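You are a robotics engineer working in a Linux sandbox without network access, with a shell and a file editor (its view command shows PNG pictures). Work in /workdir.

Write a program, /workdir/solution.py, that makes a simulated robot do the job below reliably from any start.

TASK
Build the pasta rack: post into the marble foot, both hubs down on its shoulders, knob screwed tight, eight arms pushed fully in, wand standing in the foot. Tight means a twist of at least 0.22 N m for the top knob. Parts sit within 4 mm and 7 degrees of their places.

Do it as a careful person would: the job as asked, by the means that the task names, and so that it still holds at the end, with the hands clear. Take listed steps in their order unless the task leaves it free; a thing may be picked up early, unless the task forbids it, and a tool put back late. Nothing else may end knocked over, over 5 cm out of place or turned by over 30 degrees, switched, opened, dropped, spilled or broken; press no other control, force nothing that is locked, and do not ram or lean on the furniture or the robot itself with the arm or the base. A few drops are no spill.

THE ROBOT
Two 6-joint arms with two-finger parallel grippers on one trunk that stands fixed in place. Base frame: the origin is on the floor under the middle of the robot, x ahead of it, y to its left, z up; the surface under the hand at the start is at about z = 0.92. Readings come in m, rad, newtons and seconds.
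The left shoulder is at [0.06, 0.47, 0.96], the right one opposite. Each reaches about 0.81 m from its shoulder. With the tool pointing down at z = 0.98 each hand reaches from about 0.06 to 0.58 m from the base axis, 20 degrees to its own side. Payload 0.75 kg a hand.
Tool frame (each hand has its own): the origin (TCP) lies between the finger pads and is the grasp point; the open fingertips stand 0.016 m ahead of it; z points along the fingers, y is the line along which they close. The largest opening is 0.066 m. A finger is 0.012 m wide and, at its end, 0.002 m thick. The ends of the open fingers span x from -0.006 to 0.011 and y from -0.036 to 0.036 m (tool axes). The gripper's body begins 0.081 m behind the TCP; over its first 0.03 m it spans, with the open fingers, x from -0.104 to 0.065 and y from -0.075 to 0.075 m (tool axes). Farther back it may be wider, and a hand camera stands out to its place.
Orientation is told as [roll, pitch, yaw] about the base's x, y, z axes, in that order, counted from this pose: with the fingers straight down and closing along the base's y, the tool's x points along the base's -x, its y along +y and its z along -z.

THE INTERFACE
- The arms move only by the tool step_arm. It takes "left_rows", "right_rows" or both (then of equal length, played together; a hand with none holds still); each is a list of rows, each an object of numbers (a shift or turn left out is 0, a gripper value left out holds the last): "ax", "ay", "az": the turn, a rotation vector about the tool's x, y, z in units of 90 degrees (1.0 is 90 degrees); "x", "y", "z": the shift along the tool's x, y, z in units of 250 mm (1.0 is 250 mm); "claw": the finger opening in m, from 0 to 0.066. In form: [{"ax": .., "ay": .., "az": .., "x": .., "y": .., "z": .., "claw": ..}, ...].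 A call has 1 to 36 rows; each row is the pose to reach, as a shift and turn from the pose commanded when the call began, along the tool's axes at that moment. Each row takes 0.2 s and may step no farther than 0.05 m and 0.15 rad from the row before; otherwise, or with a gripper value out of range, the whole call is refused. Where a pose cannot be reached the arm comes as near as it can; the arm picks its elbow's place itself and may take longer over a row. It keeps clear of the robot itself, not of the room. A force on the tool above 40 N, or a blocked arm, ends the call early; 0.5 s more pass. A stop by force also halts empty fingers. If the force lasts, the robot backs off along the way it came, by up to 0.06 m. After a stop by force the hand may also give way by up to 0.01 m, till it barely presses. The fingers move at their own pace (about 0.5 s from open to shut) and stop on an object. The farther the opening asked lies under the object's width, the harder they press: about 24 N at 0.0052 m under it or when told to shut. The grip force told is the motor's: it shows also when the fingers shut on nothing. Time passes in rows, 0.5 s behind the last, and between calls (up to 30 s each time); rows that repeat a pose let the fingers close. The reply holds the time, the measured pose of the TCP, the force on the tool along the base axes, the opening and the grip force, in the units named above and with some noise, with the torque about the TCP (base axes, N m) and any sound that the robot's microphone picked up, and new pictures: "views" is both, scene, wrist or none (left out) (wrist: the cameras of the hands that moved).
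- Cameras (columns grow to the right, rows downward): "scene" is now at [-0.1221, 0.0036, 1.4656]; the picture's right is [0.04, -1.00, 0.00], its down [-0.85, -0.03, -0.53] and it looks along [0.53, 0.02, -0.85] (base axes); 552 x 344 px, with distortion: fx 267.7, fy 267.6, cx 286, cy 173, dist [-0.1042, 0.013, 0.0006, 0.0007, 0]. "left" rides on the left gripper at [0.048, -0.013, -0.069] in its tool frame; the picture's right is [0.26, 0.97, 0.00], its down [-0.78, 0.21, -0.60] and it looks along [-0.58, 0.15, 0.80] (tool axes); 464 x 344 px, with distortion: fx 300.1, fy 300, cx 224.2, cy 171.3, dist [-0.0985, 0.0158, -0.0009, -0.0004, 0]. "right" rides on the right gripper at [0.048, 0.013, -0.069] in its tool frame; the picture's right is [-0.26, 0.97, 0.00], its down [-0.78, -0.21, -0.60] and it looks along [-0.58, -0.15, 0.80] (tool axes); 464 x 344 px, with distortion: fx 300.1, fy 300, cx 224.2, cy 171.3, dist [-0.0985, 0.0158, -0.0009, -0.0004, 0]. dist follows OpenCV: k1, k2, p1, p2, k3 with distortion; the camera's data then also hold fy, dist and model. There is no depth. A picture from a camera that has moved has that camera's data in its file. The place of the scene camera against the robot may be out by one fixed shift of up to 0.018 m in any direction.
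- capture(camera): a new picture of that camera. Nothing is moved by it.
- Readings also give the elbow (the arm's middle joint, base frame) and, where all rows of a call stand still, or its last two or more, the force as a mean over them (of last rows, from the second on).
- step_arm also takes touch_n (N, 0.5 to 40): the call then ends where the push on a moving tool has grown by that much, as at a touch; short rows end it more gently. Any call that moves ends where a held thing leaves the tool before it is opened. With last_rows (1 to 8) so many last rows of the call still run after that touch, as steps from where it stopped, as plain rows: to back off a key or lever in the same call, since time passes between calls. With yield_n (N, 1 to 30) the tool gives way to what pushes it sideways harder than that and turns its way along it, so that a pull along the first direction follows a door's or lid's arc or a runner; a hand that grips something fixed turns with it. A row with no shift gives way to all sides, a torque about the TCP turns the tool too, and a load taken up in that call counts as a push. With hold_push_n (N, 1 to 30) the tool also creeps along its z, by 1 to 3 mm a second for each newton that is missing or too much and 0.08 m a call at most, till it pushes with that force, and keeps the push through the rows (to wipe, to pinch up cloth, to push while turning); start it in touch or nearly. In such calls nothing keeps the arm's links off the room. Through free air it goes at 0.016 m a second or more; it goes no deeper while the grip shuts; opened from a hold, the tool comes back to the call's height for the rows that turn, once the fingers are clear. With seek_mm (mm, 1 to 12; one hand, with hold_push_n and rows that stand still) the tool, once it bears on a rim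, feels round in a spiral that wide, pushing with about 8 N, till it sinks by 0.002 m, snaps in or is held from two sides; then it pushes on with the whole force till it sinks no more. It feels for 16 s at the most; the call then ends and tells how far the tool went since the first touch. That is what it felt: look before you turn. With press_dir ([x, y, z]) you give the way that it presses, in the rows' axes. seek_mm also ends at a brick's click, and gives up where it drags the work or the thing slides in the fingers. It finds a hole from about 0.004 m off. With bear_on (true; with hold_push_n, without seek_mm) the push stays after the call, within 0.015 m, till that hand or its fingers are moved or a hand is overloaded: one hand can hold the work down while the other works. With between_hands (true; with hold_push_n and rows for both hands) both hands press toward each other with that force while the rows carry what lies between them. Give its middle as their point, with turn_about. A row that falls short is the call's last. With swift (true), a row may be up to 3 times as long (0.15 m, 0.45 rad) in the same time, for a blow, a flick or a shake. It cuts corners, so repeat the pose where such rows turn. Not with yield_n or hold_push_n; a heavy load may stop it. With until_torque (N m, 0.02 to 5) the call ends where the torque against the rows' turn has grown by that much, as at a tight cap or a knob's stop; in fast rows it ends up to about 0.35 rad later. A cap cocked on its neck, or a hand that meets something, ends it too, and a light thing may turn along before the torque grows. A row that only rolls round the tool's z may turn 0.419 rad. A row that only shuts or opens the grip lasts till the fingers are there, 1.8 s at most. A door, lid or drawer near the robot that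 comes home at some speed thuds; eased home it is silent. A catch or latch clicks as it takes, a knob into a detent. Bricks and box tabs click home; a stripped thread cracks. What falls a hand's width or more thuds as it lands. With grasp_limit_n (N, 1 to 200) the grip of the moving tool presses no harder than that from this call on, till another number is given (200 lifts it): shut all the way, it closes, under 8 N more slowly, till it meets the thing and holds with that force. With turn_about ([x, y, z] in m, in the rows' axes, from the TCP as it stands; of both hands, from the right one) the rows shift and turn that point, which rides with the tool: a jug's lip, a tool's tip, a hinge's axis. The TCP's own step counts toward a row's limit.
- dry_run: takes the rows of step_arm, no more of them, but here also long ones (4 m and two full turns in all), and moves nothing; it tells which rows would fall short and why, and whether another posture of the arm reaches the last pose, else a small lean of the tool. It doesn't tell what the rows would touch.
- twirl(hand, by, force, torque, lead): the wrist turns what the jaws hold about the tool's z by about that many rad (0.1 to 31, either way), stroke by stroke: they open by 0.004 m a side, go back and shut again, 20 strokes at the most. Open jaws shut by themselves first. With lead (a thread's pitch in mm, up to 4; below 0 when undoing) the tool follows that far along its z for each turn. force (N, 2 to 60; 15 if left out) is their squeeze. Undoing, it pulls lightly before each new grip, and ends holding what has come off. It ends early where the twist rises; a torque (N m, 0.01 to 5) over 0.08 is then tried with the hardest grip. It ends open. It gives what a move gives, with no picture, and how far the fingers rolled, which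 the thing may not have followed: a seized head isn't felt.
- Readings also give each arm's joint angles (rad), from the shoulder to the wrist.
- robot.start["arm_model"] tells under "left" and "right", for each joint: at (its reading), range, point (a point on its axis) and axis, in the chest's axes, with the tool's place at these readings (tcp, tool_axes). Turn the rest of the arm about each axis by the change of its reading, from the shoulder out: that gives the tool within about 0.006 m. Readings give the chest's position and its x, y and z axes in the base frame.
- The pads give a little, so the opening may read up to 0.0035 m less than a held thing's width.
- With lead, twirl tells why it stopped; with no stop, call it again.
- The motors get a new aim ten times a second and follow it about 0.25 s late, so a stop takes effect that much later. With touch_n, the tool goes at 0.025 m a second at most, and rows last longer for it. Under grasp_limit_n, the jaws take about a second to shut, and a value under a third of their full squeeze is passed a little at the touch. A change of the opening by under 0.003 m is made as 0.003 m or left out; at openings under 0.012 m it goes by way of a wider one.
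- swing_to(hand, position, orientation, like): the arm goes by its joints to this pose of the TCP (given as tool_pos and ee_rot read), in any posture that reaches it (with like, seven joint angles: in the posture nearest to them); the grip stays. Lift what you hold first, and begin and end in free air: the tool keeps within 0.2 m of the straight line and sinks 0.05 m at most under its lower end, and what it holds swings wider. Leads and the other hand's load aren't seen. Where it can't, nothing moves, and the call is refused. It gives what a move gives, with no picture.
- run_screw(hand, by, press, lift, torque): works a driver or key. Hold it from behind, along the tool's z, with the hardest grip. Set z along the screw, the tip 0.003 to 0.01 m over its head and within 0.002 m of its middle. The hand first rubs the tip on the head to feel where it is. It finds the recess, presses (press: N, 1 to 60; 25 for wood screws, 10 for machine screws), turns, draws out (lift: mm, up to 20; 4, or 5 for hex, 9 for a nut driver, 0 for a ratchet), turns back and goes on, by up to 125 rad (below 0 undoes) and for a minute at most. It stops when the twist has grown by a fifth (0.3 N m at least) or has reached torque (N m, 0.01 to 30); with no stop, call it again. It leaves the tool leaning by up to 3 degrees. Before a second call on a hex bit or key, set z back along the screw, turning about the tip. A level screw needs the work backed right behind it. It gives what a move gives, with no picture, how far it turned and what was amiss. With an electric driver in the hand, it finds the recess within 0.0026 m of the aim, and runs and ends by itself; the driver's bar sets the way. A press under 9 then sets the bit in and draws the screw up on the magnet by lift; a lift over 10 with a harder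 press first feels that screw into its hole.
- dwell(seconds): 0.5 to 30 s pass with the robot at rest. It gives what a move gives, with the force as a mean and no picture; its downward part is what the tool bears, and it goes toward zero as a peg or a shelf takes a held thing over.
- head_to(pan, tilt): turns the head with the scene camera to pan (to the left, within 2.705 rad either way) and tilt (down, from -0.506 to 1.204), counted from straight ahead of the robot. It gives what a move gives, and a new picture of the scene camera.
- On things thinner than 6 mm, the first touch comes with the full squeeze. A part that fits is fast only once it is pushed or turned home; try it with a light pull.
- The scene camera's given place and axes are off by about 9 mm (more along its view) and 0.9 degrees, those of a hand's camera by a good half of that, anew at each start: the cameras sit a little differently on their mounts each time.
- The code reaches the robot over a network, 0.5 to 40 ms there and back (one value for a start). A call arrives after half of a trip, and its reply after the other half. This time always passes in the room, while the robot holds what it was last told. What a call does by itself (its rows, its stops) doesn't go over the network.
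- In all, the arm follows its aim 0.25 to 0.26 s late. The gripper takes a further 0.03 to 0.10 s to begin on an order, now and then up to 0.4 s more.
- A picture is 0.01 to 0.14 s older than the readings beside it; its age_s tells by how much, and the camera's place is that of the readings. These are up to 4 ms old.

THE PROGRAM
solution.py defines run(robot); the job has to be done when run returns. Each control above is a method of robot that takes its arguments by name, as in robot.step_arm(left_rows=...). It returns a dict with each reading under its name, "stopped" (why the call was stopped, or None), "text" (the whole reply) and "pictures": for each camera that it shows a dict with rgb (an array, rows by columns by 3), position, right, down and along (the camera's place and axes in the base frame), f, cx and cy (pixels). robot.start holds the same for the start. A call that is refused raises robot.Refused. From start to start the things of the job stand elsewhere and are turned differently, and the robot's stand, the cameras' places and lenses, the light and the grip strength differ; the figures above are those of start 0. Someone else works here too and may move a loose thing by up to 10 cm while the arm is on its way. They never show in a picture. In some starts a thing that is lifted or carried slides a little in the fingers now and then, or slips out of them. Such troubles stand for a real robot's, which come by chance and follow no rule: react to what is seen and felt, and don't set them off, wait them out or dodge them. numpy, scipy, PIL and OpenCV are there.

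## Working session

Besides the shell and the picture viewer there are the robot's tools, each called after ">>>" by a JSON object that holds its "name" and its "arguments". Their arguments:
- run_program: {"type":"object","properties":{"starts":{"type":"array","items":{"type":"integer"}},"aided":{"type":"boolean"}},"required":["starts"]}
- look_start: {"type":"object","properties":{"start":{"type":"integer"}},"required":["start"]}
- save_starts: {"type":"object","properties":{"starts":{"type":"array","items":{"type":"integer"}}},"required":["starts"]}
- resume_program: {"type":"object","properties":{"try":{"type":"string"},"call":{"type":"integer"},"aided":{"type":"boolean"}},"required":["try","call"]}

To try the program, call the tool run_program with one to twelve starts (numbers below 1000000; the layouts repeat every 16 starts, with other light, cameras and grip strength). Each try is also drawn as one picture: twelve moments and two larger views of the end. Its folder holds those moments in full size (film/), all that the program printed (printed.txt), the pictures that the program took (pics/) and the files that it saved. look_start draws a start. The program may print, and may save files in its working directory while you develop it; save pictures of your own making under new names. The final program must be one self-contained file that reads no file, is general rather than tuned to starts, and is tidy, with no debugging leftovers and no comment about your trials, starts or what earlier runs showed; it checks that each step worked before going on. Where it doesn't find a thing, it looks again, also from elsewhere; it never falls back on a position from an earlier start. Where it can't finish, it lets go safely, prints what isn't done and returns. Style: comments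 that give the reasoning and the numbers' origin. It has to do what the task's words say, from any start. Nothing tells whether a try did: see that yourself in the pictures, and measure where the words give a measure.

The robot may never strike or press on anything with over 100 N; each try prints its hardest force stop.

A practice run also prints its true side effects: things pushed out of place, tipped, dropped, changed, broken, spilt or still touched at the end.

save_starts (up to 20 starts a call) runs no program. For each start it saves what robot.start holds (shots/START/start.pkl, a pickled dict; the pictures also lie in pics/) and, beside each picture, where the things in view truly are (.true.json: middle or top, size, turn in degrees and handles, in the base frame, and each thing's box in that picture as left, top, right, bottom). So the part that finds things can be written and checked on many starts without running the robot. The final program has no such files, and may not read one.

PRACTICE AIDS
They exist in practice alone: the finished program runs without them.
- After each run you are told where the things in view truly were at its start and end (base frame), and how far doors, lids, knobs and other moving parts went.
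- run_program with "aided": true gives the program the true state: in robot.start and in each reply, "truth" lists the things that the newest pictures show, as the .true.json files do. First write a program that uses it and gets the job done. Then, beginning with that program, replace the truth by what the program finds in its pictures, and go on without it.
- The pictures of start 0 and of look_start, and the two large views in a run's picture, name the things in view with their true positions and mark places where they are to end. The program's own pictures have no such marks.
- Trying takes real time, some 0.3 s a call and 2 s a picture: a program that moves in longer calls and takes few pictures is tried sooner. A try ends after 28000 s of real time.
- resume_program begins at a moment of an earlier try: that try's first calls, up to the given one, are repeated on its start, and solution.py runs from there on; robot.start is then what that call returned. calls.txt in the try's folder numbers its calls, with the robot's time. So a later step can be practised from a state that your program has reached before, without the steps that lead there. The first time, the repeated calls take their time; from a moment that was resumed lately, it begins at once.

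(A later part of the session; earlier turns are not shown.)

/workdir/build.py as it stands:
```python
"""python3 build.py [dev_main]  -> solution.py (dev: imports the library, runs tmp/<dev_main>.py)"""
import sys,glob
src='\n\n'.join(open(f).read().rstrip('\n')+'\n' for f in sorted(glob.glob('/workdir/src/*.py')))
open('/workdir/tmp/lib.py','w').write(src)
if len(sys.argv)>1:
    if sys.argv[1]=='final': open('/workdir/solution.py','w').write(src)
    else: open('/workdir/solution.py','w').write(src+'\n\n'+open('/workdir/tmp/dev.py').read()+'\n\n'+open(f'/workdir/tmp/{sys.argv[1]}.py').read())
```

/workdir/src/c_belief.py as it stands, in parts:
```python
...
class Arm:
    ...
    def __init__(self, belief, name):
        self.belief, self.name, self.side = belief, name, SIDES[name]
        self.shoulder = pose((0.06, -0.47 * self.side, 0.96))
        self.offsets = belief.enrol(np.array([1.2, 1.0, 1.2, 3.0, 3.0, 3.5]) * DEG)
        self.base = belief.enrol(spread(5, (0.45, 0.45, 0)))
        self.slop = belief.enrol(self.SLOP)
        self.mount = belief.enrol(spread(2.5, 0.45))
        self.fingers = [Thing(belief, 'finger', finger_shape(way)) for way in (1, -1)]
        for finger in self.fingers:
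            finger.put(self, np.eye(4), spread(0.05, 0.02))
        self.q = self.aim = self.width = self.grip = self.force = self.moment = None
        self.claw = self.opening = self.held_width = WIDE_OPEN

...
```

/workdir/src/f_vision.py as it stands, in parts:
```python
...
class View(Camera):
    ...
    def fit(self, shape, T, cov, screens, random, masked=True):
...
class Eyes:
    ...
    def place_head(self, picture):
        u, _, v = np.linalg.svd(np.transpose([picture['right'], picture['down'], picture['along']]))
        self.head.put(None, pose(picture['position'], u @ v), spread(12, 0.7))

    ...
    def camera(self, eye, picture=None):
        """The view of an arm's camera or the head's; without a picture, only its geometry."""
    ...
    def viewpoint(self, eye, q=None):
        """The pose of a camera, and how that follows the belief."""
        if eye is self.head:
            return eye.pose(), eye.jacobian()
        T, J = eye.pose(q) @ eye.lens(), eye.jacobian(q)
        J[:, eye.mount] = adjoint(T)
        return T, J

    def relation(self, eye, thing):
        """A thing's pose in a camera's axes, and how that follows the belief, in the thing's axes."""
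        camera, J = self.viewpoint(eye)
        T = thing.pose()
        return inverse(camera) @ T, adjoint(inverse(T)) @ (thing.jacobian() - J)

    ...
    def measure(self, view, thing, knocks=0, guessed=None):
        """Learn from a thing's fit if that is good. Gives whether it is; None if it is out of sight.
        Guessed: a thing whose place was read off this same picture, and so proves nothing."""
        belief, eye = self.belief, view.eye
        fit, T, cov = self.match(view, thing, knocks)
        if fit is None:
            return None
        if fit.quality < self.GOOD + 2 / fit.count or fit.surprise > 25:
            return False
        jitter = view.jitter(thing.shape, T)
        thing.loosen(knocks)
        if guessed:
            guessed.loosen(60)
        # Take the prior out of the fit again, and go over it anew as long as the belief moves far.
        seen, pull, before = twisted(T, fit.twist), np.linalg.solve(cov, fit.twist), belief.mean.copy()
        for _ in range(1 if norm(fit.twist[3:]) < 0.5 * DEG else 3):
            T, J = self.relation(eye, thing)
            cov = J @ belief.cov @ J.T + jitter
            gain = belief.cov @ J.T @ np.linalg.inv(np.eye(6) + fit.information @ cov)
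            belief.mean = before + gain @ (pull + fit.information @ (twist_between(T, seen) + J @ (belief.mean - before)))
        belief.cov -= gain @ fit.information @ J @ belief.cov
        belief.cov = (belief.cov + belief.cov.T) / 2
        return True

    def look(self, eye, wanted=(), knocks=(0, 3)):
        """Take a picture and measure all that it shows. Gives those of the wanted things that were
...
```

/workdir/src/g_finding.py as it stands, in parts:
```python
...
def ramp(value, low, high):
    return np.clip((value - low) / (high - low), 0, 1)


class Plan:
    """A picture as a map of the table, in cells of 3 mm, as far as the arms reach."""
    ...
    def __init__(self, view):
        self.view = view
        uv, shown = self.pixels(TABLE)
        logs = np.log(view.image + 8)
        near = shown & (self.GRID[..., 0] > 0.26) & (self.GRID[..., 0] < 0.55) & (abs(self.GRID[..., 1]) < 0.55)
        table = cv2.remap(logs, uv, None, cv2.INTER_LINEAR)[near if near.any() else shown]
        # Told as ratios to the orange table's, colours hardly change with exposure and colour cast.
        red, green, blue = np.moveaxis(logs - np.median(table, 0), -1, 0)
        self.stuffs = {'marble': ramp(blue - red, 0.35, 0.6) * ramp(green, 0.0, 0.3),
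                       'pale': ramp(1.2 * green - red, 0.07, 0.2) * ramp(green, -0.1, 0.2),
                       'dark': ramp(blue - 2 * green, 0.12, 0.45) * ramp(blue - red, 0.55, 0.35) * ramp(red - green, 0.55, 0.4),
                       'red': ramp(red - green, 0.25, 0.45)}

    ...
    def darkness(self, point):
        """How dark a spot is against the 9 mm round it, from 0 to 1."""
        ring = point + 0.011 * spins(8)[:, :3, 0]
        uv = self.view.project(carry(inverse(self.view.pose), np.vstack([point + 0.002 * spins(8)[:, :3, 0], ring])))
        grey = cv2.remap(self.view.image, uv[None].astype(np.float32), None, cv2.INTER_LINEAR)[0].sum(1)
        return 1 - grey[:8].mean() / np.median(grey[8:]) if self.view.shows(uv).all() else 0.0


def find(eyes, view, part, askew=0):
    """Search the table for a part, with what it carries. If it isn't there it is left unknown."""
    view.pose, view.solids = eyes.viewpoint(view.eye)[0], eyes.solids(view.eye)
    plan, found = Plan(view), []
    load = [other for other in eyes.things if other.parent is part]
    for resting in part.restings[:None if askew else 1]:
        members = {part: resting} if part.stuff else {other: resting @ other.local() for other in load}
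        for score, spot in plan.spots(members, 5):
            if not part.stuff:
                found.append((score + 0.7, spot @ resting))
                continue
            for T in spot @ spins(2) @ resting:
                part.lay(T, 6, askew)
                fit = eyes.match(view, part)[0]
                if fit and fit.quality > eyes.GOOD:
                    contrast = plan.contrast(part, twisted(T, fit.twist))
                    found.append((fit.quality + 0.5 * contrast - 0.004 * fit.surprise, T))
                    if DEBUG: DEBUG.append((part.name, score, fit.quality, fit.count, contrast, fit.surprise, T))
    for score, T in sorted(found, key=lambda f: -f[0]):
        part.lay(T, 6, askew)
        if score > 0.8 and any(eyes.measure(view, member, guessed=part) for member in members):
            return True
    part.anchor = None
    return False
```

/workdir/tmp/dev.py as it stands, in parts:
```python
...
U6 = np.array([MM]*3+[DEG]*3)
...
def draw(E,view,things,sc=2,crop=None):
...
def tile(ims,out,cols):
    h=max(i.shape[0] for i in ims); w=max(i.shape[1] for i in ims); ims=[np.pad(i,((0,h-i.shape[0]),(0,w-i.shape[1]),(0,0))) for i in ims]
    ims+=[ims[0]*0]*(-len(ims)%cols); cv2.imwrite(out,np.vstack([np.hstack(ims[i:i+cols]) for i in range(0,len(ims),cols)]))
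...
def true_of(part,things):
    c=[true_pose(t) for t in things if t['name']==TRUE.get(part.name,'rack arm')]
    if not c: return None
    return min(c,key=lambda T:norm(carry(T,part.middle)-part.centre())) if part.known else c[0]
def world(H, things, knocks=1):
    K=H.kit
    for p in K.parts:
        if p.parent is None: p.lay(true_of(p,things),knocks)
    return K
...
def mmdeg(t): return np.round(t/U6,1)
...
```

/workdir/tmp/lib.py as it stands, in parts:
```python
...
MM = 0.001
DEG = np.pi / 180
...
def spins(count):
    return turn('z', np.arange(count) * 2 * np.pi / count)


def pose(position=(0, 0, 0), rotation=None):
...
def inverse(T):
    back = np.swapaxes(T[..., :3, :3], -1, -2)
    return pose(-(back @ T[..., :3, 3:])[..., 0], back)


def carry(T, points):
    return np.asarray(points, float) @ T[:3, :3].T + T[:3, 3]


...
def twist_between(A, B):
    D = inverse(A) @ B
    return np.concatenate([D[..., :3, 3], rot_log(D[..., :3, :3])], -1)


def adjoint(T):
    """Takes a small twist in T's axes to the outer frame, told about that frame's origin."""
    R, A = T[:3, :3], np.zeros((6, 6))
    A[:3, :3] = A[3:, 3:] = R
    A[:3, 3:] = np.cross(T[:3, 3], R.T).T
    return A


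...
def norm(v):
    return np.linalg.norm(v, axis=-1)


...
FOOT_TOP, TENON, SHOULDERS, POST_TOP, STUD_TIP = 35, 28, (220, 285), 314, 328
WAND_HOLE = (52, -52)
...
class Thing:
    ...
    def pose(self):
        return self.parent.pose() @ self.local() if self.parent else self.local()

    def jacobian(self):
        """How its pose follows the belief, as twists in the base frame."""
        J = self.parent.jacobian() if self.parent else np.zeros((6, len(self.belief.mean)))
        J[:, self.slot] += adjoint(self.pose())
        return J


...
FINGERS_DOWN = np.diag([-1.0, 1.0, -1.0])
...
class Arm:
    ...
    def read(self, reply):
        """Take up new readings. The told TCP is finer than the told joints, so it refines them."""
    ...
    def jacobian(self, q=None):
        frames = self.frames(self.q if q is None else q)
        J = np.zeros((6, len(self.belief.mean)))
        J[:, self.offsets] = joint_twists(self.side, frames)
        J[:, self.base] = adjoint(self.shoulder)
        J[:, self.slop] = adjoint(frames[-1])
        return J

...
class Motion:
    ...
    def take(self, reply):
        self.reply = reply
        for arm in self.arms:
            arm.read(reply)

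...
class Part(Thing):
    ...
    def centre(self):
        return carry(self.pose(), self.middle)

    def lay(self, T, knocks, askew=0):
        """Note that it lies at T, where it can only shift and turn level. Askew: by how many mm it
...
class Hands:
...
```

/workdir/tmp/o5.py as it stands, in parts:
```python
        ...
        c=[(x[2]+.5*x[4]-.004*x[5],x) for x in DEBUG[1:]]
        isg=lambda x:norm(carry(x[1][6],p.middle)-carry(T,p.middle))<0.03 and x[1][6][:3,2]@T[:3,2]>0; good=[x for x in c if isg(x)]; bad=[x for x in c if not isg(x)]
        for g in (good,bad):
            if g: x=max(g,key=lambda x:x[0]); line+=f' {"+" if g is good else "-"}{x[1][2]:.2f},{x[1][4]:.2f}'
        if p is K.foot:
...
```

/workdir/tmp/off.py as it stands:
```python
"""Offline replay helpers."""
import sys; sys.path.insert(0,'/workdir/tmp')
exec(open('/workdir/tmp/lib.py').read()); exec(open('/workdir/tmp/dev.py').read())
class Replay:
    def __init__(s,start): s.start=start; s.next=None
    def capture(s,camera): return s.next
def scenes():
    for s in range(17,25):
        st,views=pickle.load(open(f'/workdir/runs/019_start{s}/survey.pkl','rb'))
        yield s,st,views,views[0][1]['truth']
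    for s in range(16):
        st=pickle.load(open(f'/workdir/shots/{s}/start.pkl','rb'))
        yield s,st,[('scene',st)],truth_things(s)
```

View /workdir/tmp/s1.png

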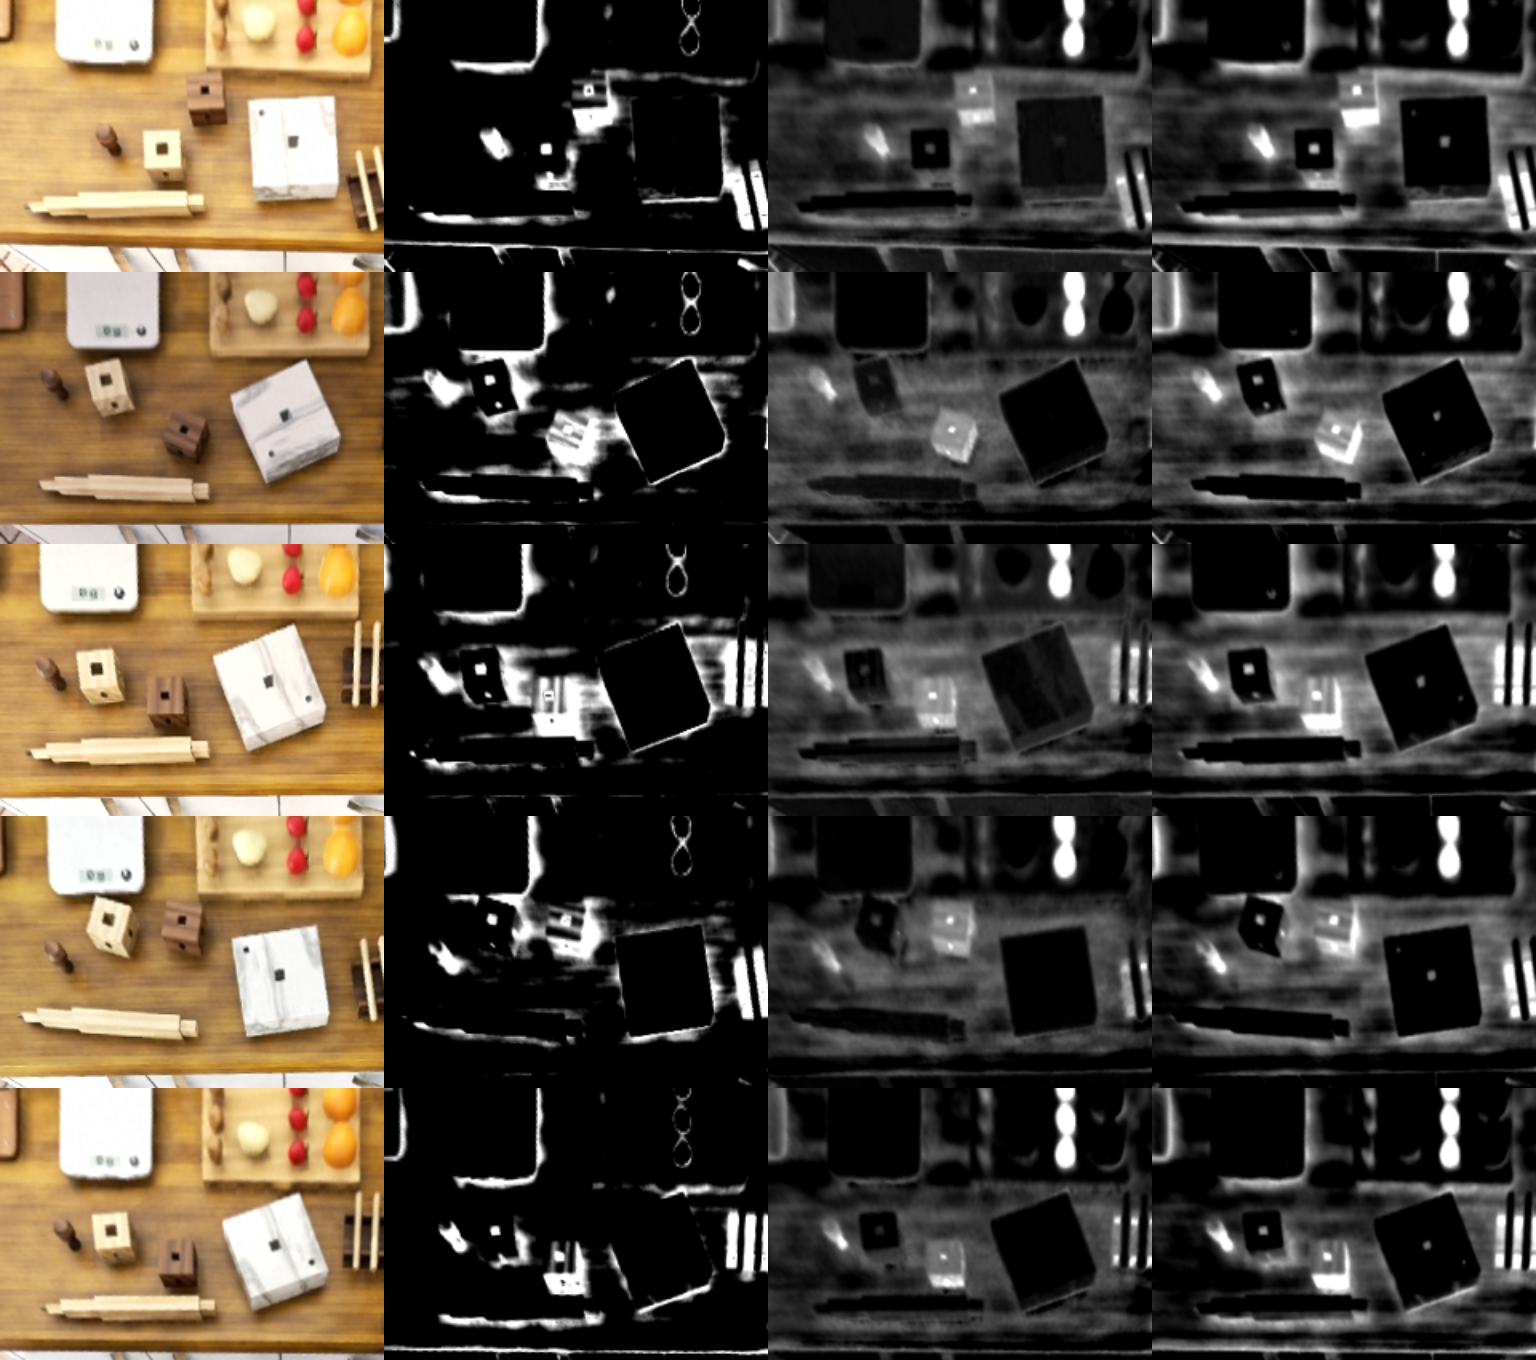

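```bash
cd /workdir && python3 - <<'E'
p='/workdir/src/g_finding.py'; s=open(p).read()
s=s.replace("""'dark': ramp(blue - 2 * green, 0.12, 0.45) * ramp(blue - red, 0.55, 0.35) * ramp(red - green, 0.55, 0.4),""",
"""'dark': (ramp(red + 0.45 * blue - 1.6 * green, 0.06, 0.17)
                                * ramp(blue - red, 0.55, 0.35) * ramp(red - green, 0.55, 0.4)),""")
s=s.replace("""                    found.append((fit.quality + 0.5 * contrast - 0.004 * fit.surprise, T))""","""                    found.append((fit.quality - 2 / fit.count + 0.5 * contrast - 0.004 * fit.surprise, T))""")
open(p,'w').write(s)
p='/workdir/src/f_vision.py'; s=open(p).read()
s=s.replace("        belief.cov = (belief.cov + belief.cov.T) / 2\n","        belief.cov = (belief.cov + belief.cov.T) / 2\n        view.pose = self.viewpoint(eye)[0]\n")
open(p,'w').write(s)
p='/workdir/tmp/o5.py'; s=open(p).read()
s=s.replace("<0.03 and","<0.05 and").replace("{x[1][2]:.2f},{x[1][4]:.2f}","{x[0]-2/x[1][3]:.2f}")
open(p,'w').write(s)
E
python3 build.py; python3 tmp/o5.py > tmp/o5.txt &
cd /workdir && cat > tmp/o8.py <<'E'
exec(open('/workdir/tmp/off.py').read())
sel=list(map(int,sys.argv[1:]))
for s,st,views,truth in scenes():
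    if s<17 or sel and s not in sel: continue
    R=Replay(st); H=Hands(R); E=H.eyes; K=H.kit; r=views[0][1]; H.motion.take(r); E.place_head(r['pictures']['scene'])
    v=E.camera(E.head,r['pictures']['scene'])
    for p in (K.foot,K.post,K.rest,K.pale,K.dark,K.knob):
        find(E,v,p)
        if p is K.rest: [E.measure(v,x) for x in K.rods[::-1]]
        if p is K.foot:
            P=Plan(v); k=np.argmax([P.darkness(carry(p.pose()@a,np.array(WAND_HOLE+(FOOT_TOP,))*MM)) for a in spins(4)])
            p.lay(p.pose()@spins(4)[k],2); E.measure(v,p,guessed=p)
    print('start',s); ims=[]
    om=E.measure; log=[]
    def measure(view,th,k=0,guessed=None):
        b=E.relation(view.eye,th)[0]; r=om(view,th,k,guessed)
        if th.name!='finger' and r is not None: log.append(f"{th.name[:4]}{'' if r else '!'}:{norm(carry(E.relation(view.eye,th)[0],th.middle)-carry(b,th.middle))*1e3:.1f}")
        return r
    E.measure=measure
    for i,(cam,r) in enumerate(views[1:]):
        a=H.arms[cam=='right']; H.motion.take(r); R.next=r; log.clear(); t=time.time()
        E.look(a,[[K.foot,K.foot,K.pale,K.foot,K.knob,K.foot,K.foot,K.rods[3],K.foot,K.rods[3]][i]],(0,))
        J=adjoint(inverse(a.pose()))@(a.jacobian()-K.foot.jacobian()); sd=np.sqrt(np.diag(J@H.belief.cov@J.T))/U6
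        print(' ',cam[0],f'{norm(sd[:3]):.1f}mm {norm(sd[3:]):.1f}d {time.time()-t:.1f}s',' '.join(log[:7]),'fails',sum('!' in x for x in log))
        ims.append(draw(E,E.view,H.things,1))
    for a in H.arms: print('  off',H.belief.mean[a.offsets]/DEG,mmdeg(H.belief.mean[a.base]),mmdeg(H.belief.mean[a.mount]))
    print('  err',[np.round((p.centre()-carry(true_of(p,truth),p.middle))*1e3)[:2].astype(int).tolist() for p in (K.foot,K.post,K.pale,K.dark,K.knob,K.rods[0],K.rods[7])])
    tile(ims,f'tmp/c{s}.png',4)
E
sleep 3; python3 tmp/o8.py; wait; cat tmp/o5.txt
```

```text
start 17
  l 4.4mm 0.8d 0.5s foot:34.4 post:3.5 knob:1.6 fails 0
  l 3.9mm 0.7d 0.3s foot:6.8 post:1.2 pale:0.7 fails 0
  l 1.9mm 0.5d 0.3s pale:6.6 post:0.5 dark:0.7 fails 0
  l 0.9mm 0.4d 0.2s foot:3.9 post:0.4 knob:0.5 fails 0
  l 1.0mm 0.3d 0.3s knob:2.3 foot:0.6 post:0.2 pale:0.5 fails 0
  r 2.4mm 0.6d 0.4s foot:7.1 rod :1.1 fails 0
  r 2.1mm 0.5d 0.2s foot:4.9 pale:0.6 fails 0
  r 2.6mm 0.6d 0.4s rod :4.0 wand:1.3 rod :0.1 rod :0.5 rod :0.5 rod :0.2 fails 0
  r 1.2mm 0.4d 0.2s foot:7.2 fails 0
  r 1.3mm 0.4d 0.3s rod :2.0 rod :0.6 rod :0.5 rod :0.5 rod :0.3 rod :0.6 fails 0
  off [ 1.09 -0.25  0.05 -3.86 -0.12  2.27] [ 0.8 -0.7 -0.9  0.5  0.1  0. ] [ 0.7 -1.2  8.1  0.1 -0.5  0.1]
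  off [-0.15  0.06  0.35  1.91 -0.41  3.59] [ 4.1  0.9 -4.5  0.5 -0.5  0. ] [-0.8  4.6 -2.8  0.1 -0.4 -0.3]
  err [[1, 4], [0, 4], [0, 4], [0, 5], [1, 5], [2, 3], [4, 2]]
start 18
  l 1.2mm 0.4d 0.4s foot:22.8 post:0.5 dark:0.7 fails 0
  l 1.1mm 0.3d 0.2s foot:16.4 post:0.8 dark:0.8 fails 0
  l 1.3mm 0.3d 0.2s pale:1.2 post:0.6 fails 0
  l 0.8mm 0.2d 0.2s foot:2.1 post:0.9 dark:0.2 fails 0
  l 1.9mm 0.4d 0.2s knob:1.2 fails 0
  r 4.4mm 0.8d 0.5s foot:32.0 rod :0.8 rod :0.3 dark:0.1 fails 0
  r 1.6mm 0.5d 0.3s foot:12.9 fails 0
  r 1.6mm 0.4d 0.4s rod :2.8 wand:3.2 rod :0.5 rod :0.5 rod :0.5 rod :0.7 rod :0.5 fails 0
  r 0.8mm 0.2d 0.2s foot:1.2 rod :0.8 rod :0.3 dark:0.6 fails 0
  r 1.0mm 0.2d 0.2s rod :1.2 foot:0.9 rod :0.4 rod :0.2 rod :0.2 rod :0.1 fails 0
  off [ 0.5   0.06 -0.27 -0.1   0.08 -0.21] [-4.6 -3.2  1.7  0.1  0.2  0. ] [ 0.5 -0.8 -2.4 -0.5  0.7 -0.1]
  off [ 0.72 -0.27  0.37 -3.34  3.84  1.18] [ 3.7 -1.5 -1.3 -0.4 -0.1  0. ] [ 3.7 -0.6 10.2 -0.  -0.1  0.6]
  err [[-8, -8], [-5, -5], [-5, -7], [-7, -7], [-4, -6], [-9, -8], [-12, -8]]
start 19
  l 2.2mm 0.5d 0.4s foot:14.8 post:2.3 dark:2.5 fails 0
  l 0.9mm 0.3d 0.2s foot:9.8 dark:0.1 fails 0
  l 1.0mm 0.3d 0.2s pale:0.9 post:0.3 dark:0.2 fails 0
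  l 0.7mm 0.2d 0.1s foot:0.3 post:0.2 pale:0.6 fails 0
  l 1.4mm 0.3d 0.2s knob:0.8 pale:0.4 dark:0.5 fails 0
  r 0.9mm 0.3d 0.4s foot:12.2 rod :1.0 rod :0.3 fails 0
  r 0.7mm 0.2d 0.3s foot:3.6 rod :0.4 rod :0.6 dark:1.4 fails 0
  r 1.1mm 0.3d 0.4s rod :2.8 rod :0.2 rod :0.2 rod :0.5 rod :0.6 fails 0
  r 0.6mm 0.2d 0.2s foot:1.2 rod :0.6 rod :0.3 rod :0.2 dark:0.5 fails 0
  r 1.0mm 0.2d 0.2s rod :1.5 foot:0.4 fails 0
  off [ 0.29  0.02 -0.34 -1.13  1.39  3.53] [4.  0.7 1.1 0.3 0.1 0. ] [-0.7 -6.8 -6.  -0.2  0.3 -0. ]
  off [ 0.28  0.18  0.27 -0.38 -2.44  5.35] [-4.5  0.7 -0.9 -0.1 -0.6  0. ] [ 2.  -0.2  2.4  0.1 -0.3  0.3]
  err [[1, 2], [0, 2], [1, 2], [0, 3], [1, 2], [1, 1], [3, 0]]
start 20
  l 1.1mm 0.3d 0.4s foot:34.9 post:2.1 dark:1.5 fails 0
  l 0.9mm 0.3d 0.2s foot:7.2 post:0.5 dark:1.4 fails 0
  l 1.7mm 0.3d 0.2s pale:0.9 foot:2.6 dark:1.0 fails 0
  l 0.8mm 0.2d 0.2s foot:1.0 fails 0
  l 1.0mm 0.2d 0.3s knob:1.0 post:0.8 pale:0.5 fails 0
  r 1.9mm 0.6d 0.5s foot:10.7 rod :1.2 rod :0.8 fails 0
  r 0.9mm 0.3d 0.3s foot:3.9 rod :0.3 rod :0.2 fails 0
  r 2.0mm 0.4d 0.2s rod :4.1 rod :0.3 fails 0
  r 0.9mm 0.2d 0.3s foot:1.4 rod :0.9 rod :0.4 fails 0
  r 0.9mm 0.2d 0.4s rod :0.9 rod :0.4 rod :0.1 rod :0.2 rod :0.6 fails 0
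  off [-0.88 -0.07 -0.09  3.52 -0.65 -0.76] [ 2.9  3.1  2.8 -0.   0.3  0. ] [ 0.1  5.4  1.2  0.1  0.5 -0.2]
  off [-0.32 -0.1   0.35  0.04 -1.13  0.98] [-1.1 -0.9  2.1  0.1  0.2  0. ] [-0.6  3.2 -7.2  0.2  0.2 -0. ]
  err [[4, -1], [4, -1], [5, -2], [4, -1], [6, -1], [3, -2], [2, -3]]
start 21
  l 2.2mm 0.6d 0.5s foot:9.7 dark:0.7 fails 0
  l 1.9mm 0.5d 0.2s foot:2.8 post:1.0 dark:0.3 fails 0
  l 2.0mm 0.4d 0.2s pale:4.0 foot:1.1 dark:0.5 fails 0
  l 1.2mm 0.4d 0.2s foot:1.8 post:0.2 dark:0.4 fails 0
  l 2.7mm 0.5d 0.2s knob!:0.0 foot!:0.0 pale!:0.0 fails 3
  r 1.1mm 0.4d 0.4s foot:4.9 fails 0
  r 1.0mm 0.3d 0.2s foot:3.7 fails 0
  r 1.8mm 0.4d 0.2s rod :3.7 foot:0.7 fails 0
  r 0.7mm 0.2d 0.2s foot:2.0 post:0.5 dark:0.2 fails 0
  r 1.2mm 0.3d 0.3s rod :2.4 rod :0.5 rod :0.6 rod :1.6 rod :0.8 rod :0.8 rod :0.6 fails 0
  off [ 0.19  0.36 -0.54 -0.36  0.33  0.44] [0.4 0.9 2.5 0.3 0.3 0. ] [-4.2  2.4 -1.1 -0.7  0.1 -0.3]
  off [ 0.02 -0.04 -0.07 -0.39  0.03  0.2 ] [ 1.9 -1.1  0.3 -0.   0.2  0. ] [  1.7  -2.6 -11.    0.1  -0.2  -0.1]
  err [[3, -1], [3, 0], [4, 0], [3, -1], [4, 0], [3, -2], [2, -3]]
start 22
  l 2.1mm 0.5d 0.4s foot:8.5 post:0.5 fails 0
  l 1.8mm 0.5d 0.2s foot:11.6 post:0.2 fails 0
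  l 2.2mm 0.3d 0.3s pale:4.9 foot:2.8 knob:0.2 fails 0
  l 0.8mm 0.3d 0.1s foot:0.8 post:0.1 fails 0
  l 1.4mm 0.3d 0.1s knob!:0.0 pale:1.6 dark:0.9 fails 1
  r 0.9mm 0.3d 0.5s foot:3.9 post:0.3 rod :0.5 fails 0
  r 0.7mm 0.2d 0.3s foot:1.5 post:0.2 rod :0.7 rod :0.1 fails 0
  r 1.4mm 0.2d 0.3s rod :1.2 foot:1.7 wand:3.2 rod :0.6 rod :0.1 rod :0.5 rod :0.2 fails 0
  r 0.7mm 0.2d 0.2s foot:1.3 fails 0
  r 1.0mm 0.2d 0.4s rod :0.7 rod :0.9 rod :0.5 rod :0.2 fails 0
  off [-0.34 -0.2   0.14  0.72 -0.61  2.47] [-1.  -0.8 -0.4  0.   0.1  0. ] [-2.8 -7.1  3.4 -0.2 -0.4  0.6]
  off [ 0.04  0.33 -0.07 -0.51  0.49  0.59] [ 1.1  1.2 -0.6  0.1 -0.3  0. ] [ 3.2 -2.3  8.5  0.  -0.1  0.5]
  err [[1, 0], [0, 1], [0, 0], [0, 0], [0, 1], [1, 0], [2, 0]]
start 23
  l 0.9mm 0.4d 0.4s foot:14.1 pale:0.6 fails 0
  l 0.9mm 0.3d 0.2s foot:5.0 pale:0.4 dark:1.7 fails 0
  l 1.1mm 0.3d 0.2s pale:2.2 post:0.6 dark:1.3 fails 0
  l 0.7mm 0.2d 0.3s foot:1.4 post:0.3 pale:0.4 fails 0
  l 1.5mm 0.3d 0.3s knob:1.1 pale:0.7 dark:1.1 fails 0
  r 2.3mm 0.5d 0.4s foot:12.3 rod :2.0 fails 0
  r 1.0mm 0.3d 0.2s foot:5.1 rod :0.3 fails 0
  r 2.0mm 0.4d 0.2s rod :1.6 fails 0
  r 0.8mm 0.2d 0.1s foot:2.3 fails 0
  r 1.4mm 0.3d 0.1s rod :2.1 foot!:0.0 fails 1
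  off [ 1.33  0.11  0.03 -3.6  -1.14 -3.25] [-0.5 -1.8  1.6  0.2 -0.1  0. ] [ 4.7 -1.8 -1.9  0.1  0.1  0.1]
  off [-0.1   0.06 -0.02 -1.37  1.37 -0.97] [1.1 2.2 3.3 0.2 0.5 0. ] [  4.9   2.  -11.2  -0.1   0.1   0.5]
  err [[1, -1], [2, 0], [3, 0], [1, 2], [3, 0], [1, -2], [-1, -2]]
start 24
  l 2.1mm 0.6d 0.5s foot:26.9 post:3.0 dark:0.9 fails 0
  l 1.7mm 0.4d 0.3s foot:4.4 dark:0.6 fails 0
  l 1.6mm 0.4d 0.3s pale!:0.0 dark:10.4 knob:1.8 fails 1
  l 1.0mm 0.3d 0.2s foot:1.9 dark:1.5 fails 0
  l 1.4mm 0.2d 0.2s knob:1.4 foot:1.2 pale:1.4 fails 0
  r 1.1mm 0.4d 0.4s foot:4.7 rod !:0.0 rod !:0.0 fails 2
  r 1.1mm 0.3d 0.2s foot:5.4 dark:2.2 fails 0
  r 1.2mm 0.3d 0.2s rod :1.1 rod :0.8 rod :1.1 rod :0.9 rod :0.3 fails 0
  r 0.7mm 0.2d 0.2s foot:4.1 post:1.8 rod :0.3 dark:1.0 fails 0
  r 0.9mm 0.2d 0.2s rod :1.0 rod :0.6 rod :0.2 rod :0.1 rod :0.2 fails 0
  off [ 0.16  0.3  -0.39 -1.55  1.28  1.73] [-0.6  1.9  2.8  0.3  0.2  0. ] [ 1.9  1.6  3.2 -0.2 -0.3 -0.3]
  off [ 0.44 -0.   -0.28 -0.61  0.61  1.42] [ 1.5  2.  -0.4 -0.2  0.   0. ] [-1.9  5.1  1.5  0.   0.1 -0. ]
  err [[-1, 4], [-3, 5], [-3, 5], [-4, 4], [-4, 6], [-1, 4], [-1, 4]]
17 | foot 0/1 +1.29 holeOK 0.53,0.05 | post 6/1 +1.12 -1.08 rods 9 | rest 1/1 | pale 4/1 +1.21 -0.72 | dark 6/1 +1.02 | knob 4/5 +1.19 -0.75 7s
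18 | foot 0/1 +1.17 -1.12 holeOK 0.64,0.08 | post 5/1 +1.29 -1.18 rods 9 | rest 6/0 | pale 5/1 +1.08 | dark 2/0 +1.03 -0.40 | knob 4/5 +1.16 -0.69 9s
19 | foot 0/1 +1.25 -1.16 holeOK 0.41,0.04 | post 5/2 +1.16 -1.11 rods 9 | rest 7/1 | pale 4/1 +1.06 -0.73 | dark 2/1 +0.97 | knob 5/7 +1.19 -0.60 9s
20 | foot 0/0 +1.30 holeOK 0.63,0.09 | post 4/1 +1.28 -1.23 rods 9 | rest 3/0 | pale 4/1 +1.15 | dark 3/1 +1.06 | knob 5/2 +1.21 -0.64 8s
21 | foot 0/0 +1.26 holeOK 0.56,0.08 | post 2/0 +1.32 -1.27 rods 9 | rest 2/0 | pale 3/0 +1.26 | dark 3/0 +1.08 | knob 4/1 +1.13 -0.66 9s
22 | foot 0/0 +1.32 -0.90 holeOK 0.45,0.07 | post 4/1 +1.31 -1.26 rods 9 | rest 2/0 | pale 6/0 +1.20 | dark 5/1 +1.04 -0.53 | knob 6/7 +1.04 -0.63 9s
23 | foot 0/1 +1.18 -1.17 holeOK 0.56,0.06 | post 3/0 +1.13 -1.02 rods 9 | rest 4/0 | pale 5/1 +1.10 -0.63 | dark 2/1 +0.99 | knob 4/1 +1.14 -0.66 10s
24 | foot 0/0 +1.30 -1.22 holeOK 0.55,0.07 | post 7/0 +1.29 -1.17 rods 9 | rest 4/0 | pale 8/0 +1.23 -0.74 | dark 6/1 +1.00 | knob 10/1 +1.12 -0.66 9s
 0 | foot 0/1 +1.22 -1.16 holeOK 0.60,0.09 | post 6/1 +1.23 -0.88 rods 9 | rest 6/1 | pale 4/2 +1.14 | dark 2/0 +0.88 | knob 8/1 +1.13 -0.66 8s
 1 | foot 0/0 +1.29 -1.23 holeOK 0.59,0.10 | post 2/0 +1.31 -1.06 rods 9 | rest 7/1 | pale 2/0 +1.21 -0.60 | dark 2/0 +0.99 | knob 1/5 +1.07 -0.67 8s
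 2 | foot 0/1 +1.27 holeOK 0.47,0.09 | post 6/1 +1.30 -1.24 rods 9 | rest 5/0 | pale 6/0 +1.04 -0.73 | dark 5/0 +1.05 -0.53 | knob 7/5 +1.05 -0.66 8s
 3 | foot 0/0 +1.33 holeOK 0.47,0.08 | post 3/1 +1.32 -1.27 rods 9 | rest 1/1 | pale 4/0 +1.12 | dark 2/1 +0.99 | knob 4/2 +1.07 8s
 4 | foot 0/1 +1.28 -1.24 holeOK 0.67,0.08 | post 7/1 +1.27 -1.22 rods 9 | rest 3/1 | pale 7/1 +1.20 -0.60 | dark 5/1 +0.96 | knob 8/2 +0.93 -0.78 8s
 5 | foot 0/0 +1.22 holeOK 0.65,0.08 | post 3/0 +1.32 -1.27 rods 9 | rest 2/0 | pale 2/0 +1.31 | dark 1/1 +1.08 | knob 3/1 +1.00 -0.69 8s
 6 | foot 0/0 +1.31 holeOK 0.49,0.09 | post 1/0 +1.27 -0.95 rods 9 | rest 1/0 | pale 1/1 +1.16 -0.61 | dark 1/0 +1.02 -0.49 | knob 1/7 +1.19 -0.78 9s
 7 | foot 0/0 +1.30 holeOK 0.53,0.08 | post 2/1 +1.24 -1.19 rods 9 | rest 3/1 | pale 1/0 +1.17 | dark 1/0 +1.03 | knob 1/7 +1.23 8s
 8 | foot 0/1 +1.30 holeOK 0.67,0.08 | post 4/0 +1.14 -1.06 rods 9 | rest 3/0 | pale 4/0 +1.05 | dark 2/0 +0.95 -0.63 | knob 6/1 +1.07 -0.65 8s
 9 | foot 0/0 +1.23 holeOK 0.52,0.06 | post 4/1 +1.15 -1.06 rods 9 | rest 4/0 | pale 3/1 +1.13 | dark 5/1 +0.91 -0.60 | knob 5/4 +1.18 -0.77 8s
10 | foot 0/0 +1.21 -0.89 holeOK 0.41,0.04 | post 1/1 +1.16 -1.10 rods 9 | rest 4/0 | pale 4/0 +1.15 | dark 4/1 +0.89 -0.66 | knob 3/1 +1.19 -0.71 7s
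11 | foot 0/0 +1.11 -0.66 holeOK 0.59,0.04 | post 6/1 +1.19 -1.14 rods 8 | rest 41/1 | pale 15/1 +1.12 -0.60 | dark 13/2 +0.99 -0.94 | knob 13/1 +1.14 -0.72 8s
12 | foot 0/1 +1.25 holeOK 0.60,0.07 | post 4/0 +1.23 -1.18 rods 9 | rest 2/1 | pale 5/1 +1.15 -0.68 | dark 3/0 +0.98 -0.43 | knob 3/2 +1.18 -0.49 8s
13 | foot 0/1 +1.29 holeOK 0.50,0.08 | post 9/1 +1.25 -0.92 rods 9 | rest 11/1 | pale 8/2 +1.17 | dark 5/2 +1.07 | knob 13/7 +1.22 -0.66 8s
14 | foot 0/0 +1.25 holeOK 0.75,0.08 | post 2/0 +1.12 -1.07 rods 9 | rest 2/0 | pale 1/0 +1.12 -0.68 | dark 2/1 +1.07 | knob 3/2 +1.20 -0.58 8s
15 | foot 0/1 +1.29 holeOK 0.54,0.09 | post 1/0 +1.32 -1.27 rods 9 | rest 10/1 | pale 4/1 +1.13 -0.53 | dark 5/0 +0.97 | knob 6/0 +1.04 -0.75 7s
```

```bash
cd /workdir && cat > tmp/o9.py <<'E'
exec(open('/workdir/tmp/off.py').read())
for s,st,views,truth in scenes():
    if s<17 and s>3: continue
    for n in ('left','right'):
        out=[]
        for cam,r in [(n,st)]+[x for x in views if x[0]==n][:3]:
            p=r['pictures'][n]; u,_,v=np.linalg.svd(np.transpose([p['right'],p['down'],p['along']])); C=pose(p['position'],u@v)
            tool=pose(r[n+'_tool_pos'],Rotation.from_euler('xyz',r[n+'_ee_rot']).as_matrix()@FINGERS_DOWN)
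            out.append(mmdeg(twist_between(Arm.MOUNTS[n],inverse(tool)@C)))
        print(s,n,round(p['f'],1),round(p['cx'],1),round(p['cy'],1),*out[:3])
    print(st['chest position'],np.round(st['chest axes'],4).tolist(), st['arm_model']['left'][0] if isinstance(st['arm_model']['left'],list) else list(st['arm_model']['left'].items())[0][1][0])
E
python3 tmp/o9.py
```

```text
17 left 300.1 224.2 171.3 [ 1.1 -0.1  0.4 -0.1  0.   0.2] [ 0.2  0.1 -0.3 -0.   0.   0.1] [-0.2  0.8  0.1 -0.1 -0.1  0.2]
17 right 300.1 224.2 171.3 [-0.4  0.4  0.1  0.1  0.1  0.1] [-0.2  0.2  0.  -0.1  0.   0.1] [-0.1  0.4  0.3  0.   0.1  0.1]
[0.0001, -0.0001, 0.9601] [[1.0, -0.0004, 0.0], [0.0004, 1.0, 0.0], [0.0, 0.0, 1.0]] 0.00209
18 left 300.1 224.2 171.3 [-0.3  0.8  0.9  0.  -0.   0.1] [-1.   0.1  0.8  0.  -0.   0. ] [-0.4 -1.1  0.6 -0.  -0.   0.1]
18 right 300.1 224.2 171.3 [ 0.6 -0.1 -0.   0.  -0.1  0.1] [ 0.3 -0.3  0.2  0.   0.   0.1] [ 0.2 -0.5  0.3 -0.1 -0.   0. ]
[0.0, -0.0001, 0.96] [[1.0, -0.0004, 0.0], [0.0004, 1.0, 0.0], [0.0, 0.0, 1.0]] -0.0007
19 left 300.1 224.2 171.3 [-0.  -0.7 -0.1 -0.1 -0.   0.2] [-0.  -0.6 -0.1 -0.1  0.1  0.2] [ 0.2  0.4  0.2  0.  -0.   0.2]
19 right 300.1 224.2 171.3 [-0.1  0.3  0.7  0.   0.1  0.1] [0.4 0.7 0.4 0.1 0.1 0.1] [ 0.2 -0.4  0.1  0.1 -0.1  0. ]
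[0.0, 0.0001, 0.9599] [[1.0, -0.0004, 0.0], [0.0004, 1.0, 0.0], [0.0, 0.0, 1.0]] 0.00209
20 left 300.1 224.2 171.3 [-0.6 -0.4  0.1 -0.  -0.   0.1] [-0.4 -0.5  0.6  0.   0.1  0.1] [ 0.4 -0.4  0.3 -0.   0.   0.1]
20 right 300.1 224.2 171.3 [0.2 0.2 0.4 0.1 0.  0.1] [ 0.3  0.   0.4 -0.   0.1  0.1] [ 0.4 -0.1  0.4  0.1 -0.   0.1]
[-0.0002, 0.0001, 0.9601] [[1.0, 0.0, 0.0], [0.0, 1.0, 0.0], [0.0, 0.0, 1.0]] -0.00192
21 left 300.1 224.2 171.3 [-0.6 -0.2  0.4  0.1 -0.1  0.1] [-0.9 -0.6  0.9  0.  -0.   0. ] [ 0.3 -1.   0.8  0.1  0.1  0.1]
21 right 300.1 224.2 171.3 [ 0.8  0.1  0.1 -0.  -0.1  0.1] [ 0.5 -0.3  0.3  0.  -0.1  0.1] [-0.2 -0.1  0.2  0.1 -0.   0.1]
[-0.0, 0.0, 0.9599] [[1.0, -0.0004, 0.0], [0.0004, 1.0, 0.0], [0.0, 0.0, 1.0]] -0.0007
22 left 300.1 224.2 171.3 [-1.1  0.4  0.6 -0.1 -0.   0. ] [-1.  -0.7  1.  -0.   0.   0.1] [ 0.  -0.8  0.   0.  -0.1 -0. ]
22 right 300.1 224.2 171.3 [ 0.7  0.1 -0.  -0.  -0.   0.1] [0.7 0.2 0.8 0.  0.1 0. ] [-0.1 -0.5  0.   0.   0.   0.1]
[-0.0002, -0.0, 0.9599] [[1.0, -0.0004, 0.0], [0.0004, 1.0, 0.0], [0.0, 0.0, 1.0]] -0.00209
23 left 300.1 224.2 171.3 [ 0.5  0.5  0.5 -0.  -0.1  0.1] [ 0.2  0.  -0.4 -0.1 -0.1  0. ] [-0.2  0.6  0.4  0.1 -0.  -0. ]
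23 right 300.1 224.2 171.3 [-0.2  0.1 -0.1  0.  -0.1  0. ] [ 0.1  0.  -0.2  0.1 -0.  -0. ] [ 0.3  0.  -0.2 -0.1  0.1 -0. ]
[-0.0, -0.0001, 0.9599] [[1.0, -0.0004, 0.0], [0.0004, 1.0, 0.0], [0.0, 0.0, 1.0]] 0.00227
24 left 300.1 224.2 171.3 [-0.4 -0.3 -0.1 -0.  -0.   0.1] [-0.6 -0.7  0.8 -0.1 -0.1  0.1] [ 0.3 -1.1  0.4 -0.  -0.1  0. ]
24 right 300.1 224.2 171.3 [ 0.5  0.3  0.5  0.  -0.  -0. ] [ 0.3  0.8  0.5  0.1 -0.  -0. ] [ 0.4 -0.7 -0.  -0.   0.  -0.1]
[-0.0001, -0.0, 0.9599] [[1.0, -0.0004, 0.0], [0.0004, 1.0, 0.0], [0.0, 0.0, 1.0]] 0.00157
0 left 300.1 224.2 171.3 [ 0.6  0.3  0.6  0.1 -0.1  0. ]
0 right 300.1 224.2 171.3 [ 0.1 -0.3  0.  -0.  -0.1 -0. ]
[-0.0001, 0.0001, 0.9601] [[1.0, -0.0004, 0.0], [0.0004, 1.0, 0.0], [0.0, 0.0, 1.0]] 0.00122
1 left 300.1 224.2 171.3 [ 0.8  0.7  0.7 -0.  -0.   0.1]
1 right 300.1 224.2 171.3 [-0.  -0.2  0.1 -0.  -0.   0. ]
[-0.0001, 0.0001, 0.9599] [[1.0, 0.0, 0.0], [0.0, 1.0, 0.0], [0.0, 0.0, 1.0]] 0.00209
2 left 300.1 224.2 171.3 [ 0.3 -0.4 -0.4 -0.1 -0.   0.1]
2 right 300.1 224.2 171.3 [ 0.   0.2  0.6 -0.1  0.   0. ]
[-0.0001, -0.0001, 0.9601] [[1.0, 0.0, 0.0], [0.0, 1.0, 0.0], [0.0, 0.0, 1.0]] -0.00017
3 left 300.1 224.2 171.3 [ 0.7  0.5  0.8  0.  -0.   0.1]
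3 right 300.1 224.2 171.3 [ 0.1 -0.3  0.   0.1 -0.   0. ]
[-0.0001, 0.0002, 0.96] [[1.0, -0.0004, 0.0], [0.0004, 1.0, 0.0], [0.0, 0.0, 1.0]] 0.00209
```

```bash
cd /workdir && sed -i 's/self.mount = belief.enrol(spread(2.5, 0.45))/self.mount = belief.enrol(spread((3.5, 4, 7), 0.45))/' src/c_belief.py && python3 build.py && cat > tmp/o10.py <<'E'
exec(open('/workdir/tmp/off.py').read())
import copy
sel=list(map(int,sys.argv[1:]))
for s,st,views,truth in scenes():
    if s<17 or sel and s not in sel: continue
    for sc in (0.98,1,1.02):
        R=Replay(st); H=Hands(R); E=H.eyes; K=world(H,truth,3)
        om=E.match; log={'left':[],'right':[]}
        def match(view,th,k=0):
            r=om(view,th,k)
            if r[0]: log[view.eye.name].append((r[0].quality,r[0].count,r[0].surprise,th.name=='finger'))
            return r
        E.match=match
        for i,(cam,r) in enumerate(views[1:]):
            a=H.arms[cam=='right']; H.motion.take(r); r=copy.deepcopy(r); p=r['pictures'][cam]; p['f']*=sc; p['fy']*=sc; R.next=r
            E.look(a,[[K.foot,K.foot,K.pale,K.foot,K.knob,K.foot,K.foot,K.rods[3],K.foot,K.rods[3]][i]],(0,))
        o=f'{s} {sc:4}'
        for a in H.arms:
            x=np.array(log[a.name]); f=x[:,3]>0; o+=f' | q {np.average(x[~f,0],weights=x[~f,1]):.3f} sur {x[~f,2].mean():.1f} bad {(x[~f,0]<.55).sum()} fing {x[f,0].mean():.2f} {x[f,2].mean():.1f} mount {mmdeg(H.belief.mean[a.mount])[:3]}'
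        print(o,flush=True)
E
python3 tmp/o10.py 17 18 19 20 > tmp/a.txt & cd /workdir; sleep 2; python3 tmp/o10.py 21 22 23 24 >tmp/b.txt; wait; cat tmp/a.txt tmp/b.txt
```

```text
17 0.98 | q 0.820 sur 5.3 bad 2 fing 0.85 1.4 mount [ 1.3 -1.9 12.9] | q 0.895 sur 2.7 bad 0 fing 0.93 0.7 mount [-5.5  2.2  1.8]
17    1 | q 0.857 sur 1.9 bad 0 fing 0.85 0.6 mount [ 1.2 -1.5 11.1] | q 0.895 sur 1.2 bad 0 fing 0.90 0.6 mount [-5.4  2.7 -0.2]
17 1.02 | q 0.848 sur 3.9 bad 0 fing 0.87 0.7 mount [ 1.  -1.1  9.4] | q 0.883 sur 2.0 bad 0 fing 0.90 0.8 mount [-5.5  3.2 -2.1]
18 0.98 | q 0.860 sur 1.6 bad 0 fing 0.91 0.8 mount [ 0.5 -1.2 -0.5] | q 0.784 sur 4.1 bad 0 fing 0.89 1.0 mount [ 3.6 -1.  12. ]
18    1 | q 0.868 sur 0.8 bad 0 fing 0.97 0.4 mount [ 0.5 -0.8 -2.4] | q 0.791 sur 2.2 bad 0 fing 0.86 1.1 mount [ 3.8 -0.7 10.3]
18 1.02 | q 0.856 sur 1.6 bad 0 fing 0.97 0.5 mount [ 0.5 -0.4 -4.4] | q 0.749 sur 3.1 bad 2 fing 0.82 1.2 mount [ 3.8 -0.3  8.6]
19 0.98 | q 0.795 sur 1.7 bad 2 fing 0.89 0.8 mount [-0.8 -7.2 -3.9] | q 0.887 sur 3.1 bad 0 fing 0.90 0.3 mount [ 1.9 -0.6  4.3]
19    1 | q 0.866 sur 0.9 bad 0 fing 0.90 0.6 mount [-0.7 -6.8 -6. ] | q 0.890 sur 1.5 bad 0 fing 0.94 0.3 mount [ 2.  -0.2  2.4]
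19 1.02 | q 0.859 sur 2.6 bad 0 fing 0.90 0.7 mount [-0.5 -6.3 -8.2] | q 0.874 sur 2.5 bad 0 fing 0.94 0.4 mount [2.1 0.3 0.5]
20 0.98 | q 0.860 sur 2.7 bad 0 fing 0.94 0.7 mount [-0.1  4.8  3.2] | q 0.896 sur 3.7 bad 0 fing 0.94 0.2 mount [-0.7  2.7 -5.1]
20    1 | q 0.864 sur 2.2 bad 0 fing 0.94 0.7 mount [0.1 5.4 1.3] | q 0.904 sur 1.0 bad 0 fing 0.90 0.3 mount [-0.6  3.2 -7.2]
20 1.02 | q 0.804 sur 3.5 bad 1 fing 0.94 0.8 mount [ 0.1  5.9 -0.6] | q 0.887 sur 1.9 bad 0 fing 0.90 0.6 mount [-0.5  3.6 -9.3]
21 0.98 | q 0.822 sur 2.9 bad 1 fing 0.87 1.5 mount [-2.7  0.4 -0.6] | q 0.887 sur 14.4 bad 0 fing 0.94 0.7 mount [ 1.8 -3.2 -8.9]
21    1 | q 0.840 sur 1.2 bad 0 fing 0.84 0.4 mount [-2.8  0.8 -2.5] | q 0.898 sur 2.2 bad 0 fing 0.94 0.6 mount [  1.7  -2.7 -11. ]
21 1.02 | q 0.812 sur 3.3 bad 1 fing 0.52 0.9 mount [ 1.1  0.5 -1.6] | q 0.887 sur 2.4 bad 0 fing 0.94 0.8 mount [  1.6  -2.1 -13.3]
22 0.98 | q 0.752 sur 2.2 bad 0 fing 0.78 1.2 mount [-3.9 -8.2  7.6] | q 0.901 sur 4.2 bad 0 fing 0.96 0.7 mount [ 3.1 -2.7 10.4]
22    1 | q 0.759 sur 1.1 bad 0 fing 0.84 1.8 mount [-3.9 -7.9  5.8] | q 0.912 sur 1.2 bad 0 fing 0.96 0.5 mount [ 3.2 -2.3  8.5]
22 1.02 | q 0.758 sur 1.9 bad 0 fing 0.81 1.3 mount [-3.8 -7.5  3.9] | q 0.902 sur 3.8 bad 0 fing 0.97 0.5 mount [ 3.3 -1.9  6.7]
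23 0.98 | q 0.875 sur 3.1 bad 0 fing 0.97 0.4 mount [ 4.6 -2.1  0.1] | q 0.846 sur 3.5 bad 1 fing 0.90 0.7 mount [ 4.7  1.5 -9.1]
23    1 | q 0.882 sur 1.2 bad 0 fing 0.96 0.4 mount [ 4.7 -1.8 -1.9] | q 0.850 sur 3.5 bad 1 fing 0.90 0.7 mount [  4.8   2.1 -11.3]
23 1.02 | q 0.872 sur 3.7 bad 0 fing 0.96 0.6 mount [ 4.8 -1.4 -3.9] | q 0.842 sur 5.0 bad 0 fing 0.91 1.0 mount [  4.9   2.5 -13.4]
24 0.98 | q 0.801 sur 10.0 bad 1 fing 0.44 1.3 mount [-1.8  1.8 -5.1] | q 0.811 sur 4.5 bad 0 fing 0.92 0.9 mount [-2.2  4.4  3.5]
24    1 | q 0.820 sur 9.2 bad 0 fing 0.45 1.3 mount [-2.1  2.4 -9.2] | q 0.816 sur 3.4 bad 0 fing 0.92 0.8 mount [-2.1  5.   1.6]
24 1.02 | q 0.806 sur 8.8 bad 0 fing 0.44 1.1 mount [ -1.7   2.1 -10.7] | q 0.810 sur 4.6 bad 0 fing 0.92 1.0 mount [-2.   5.6 -0.4]
```

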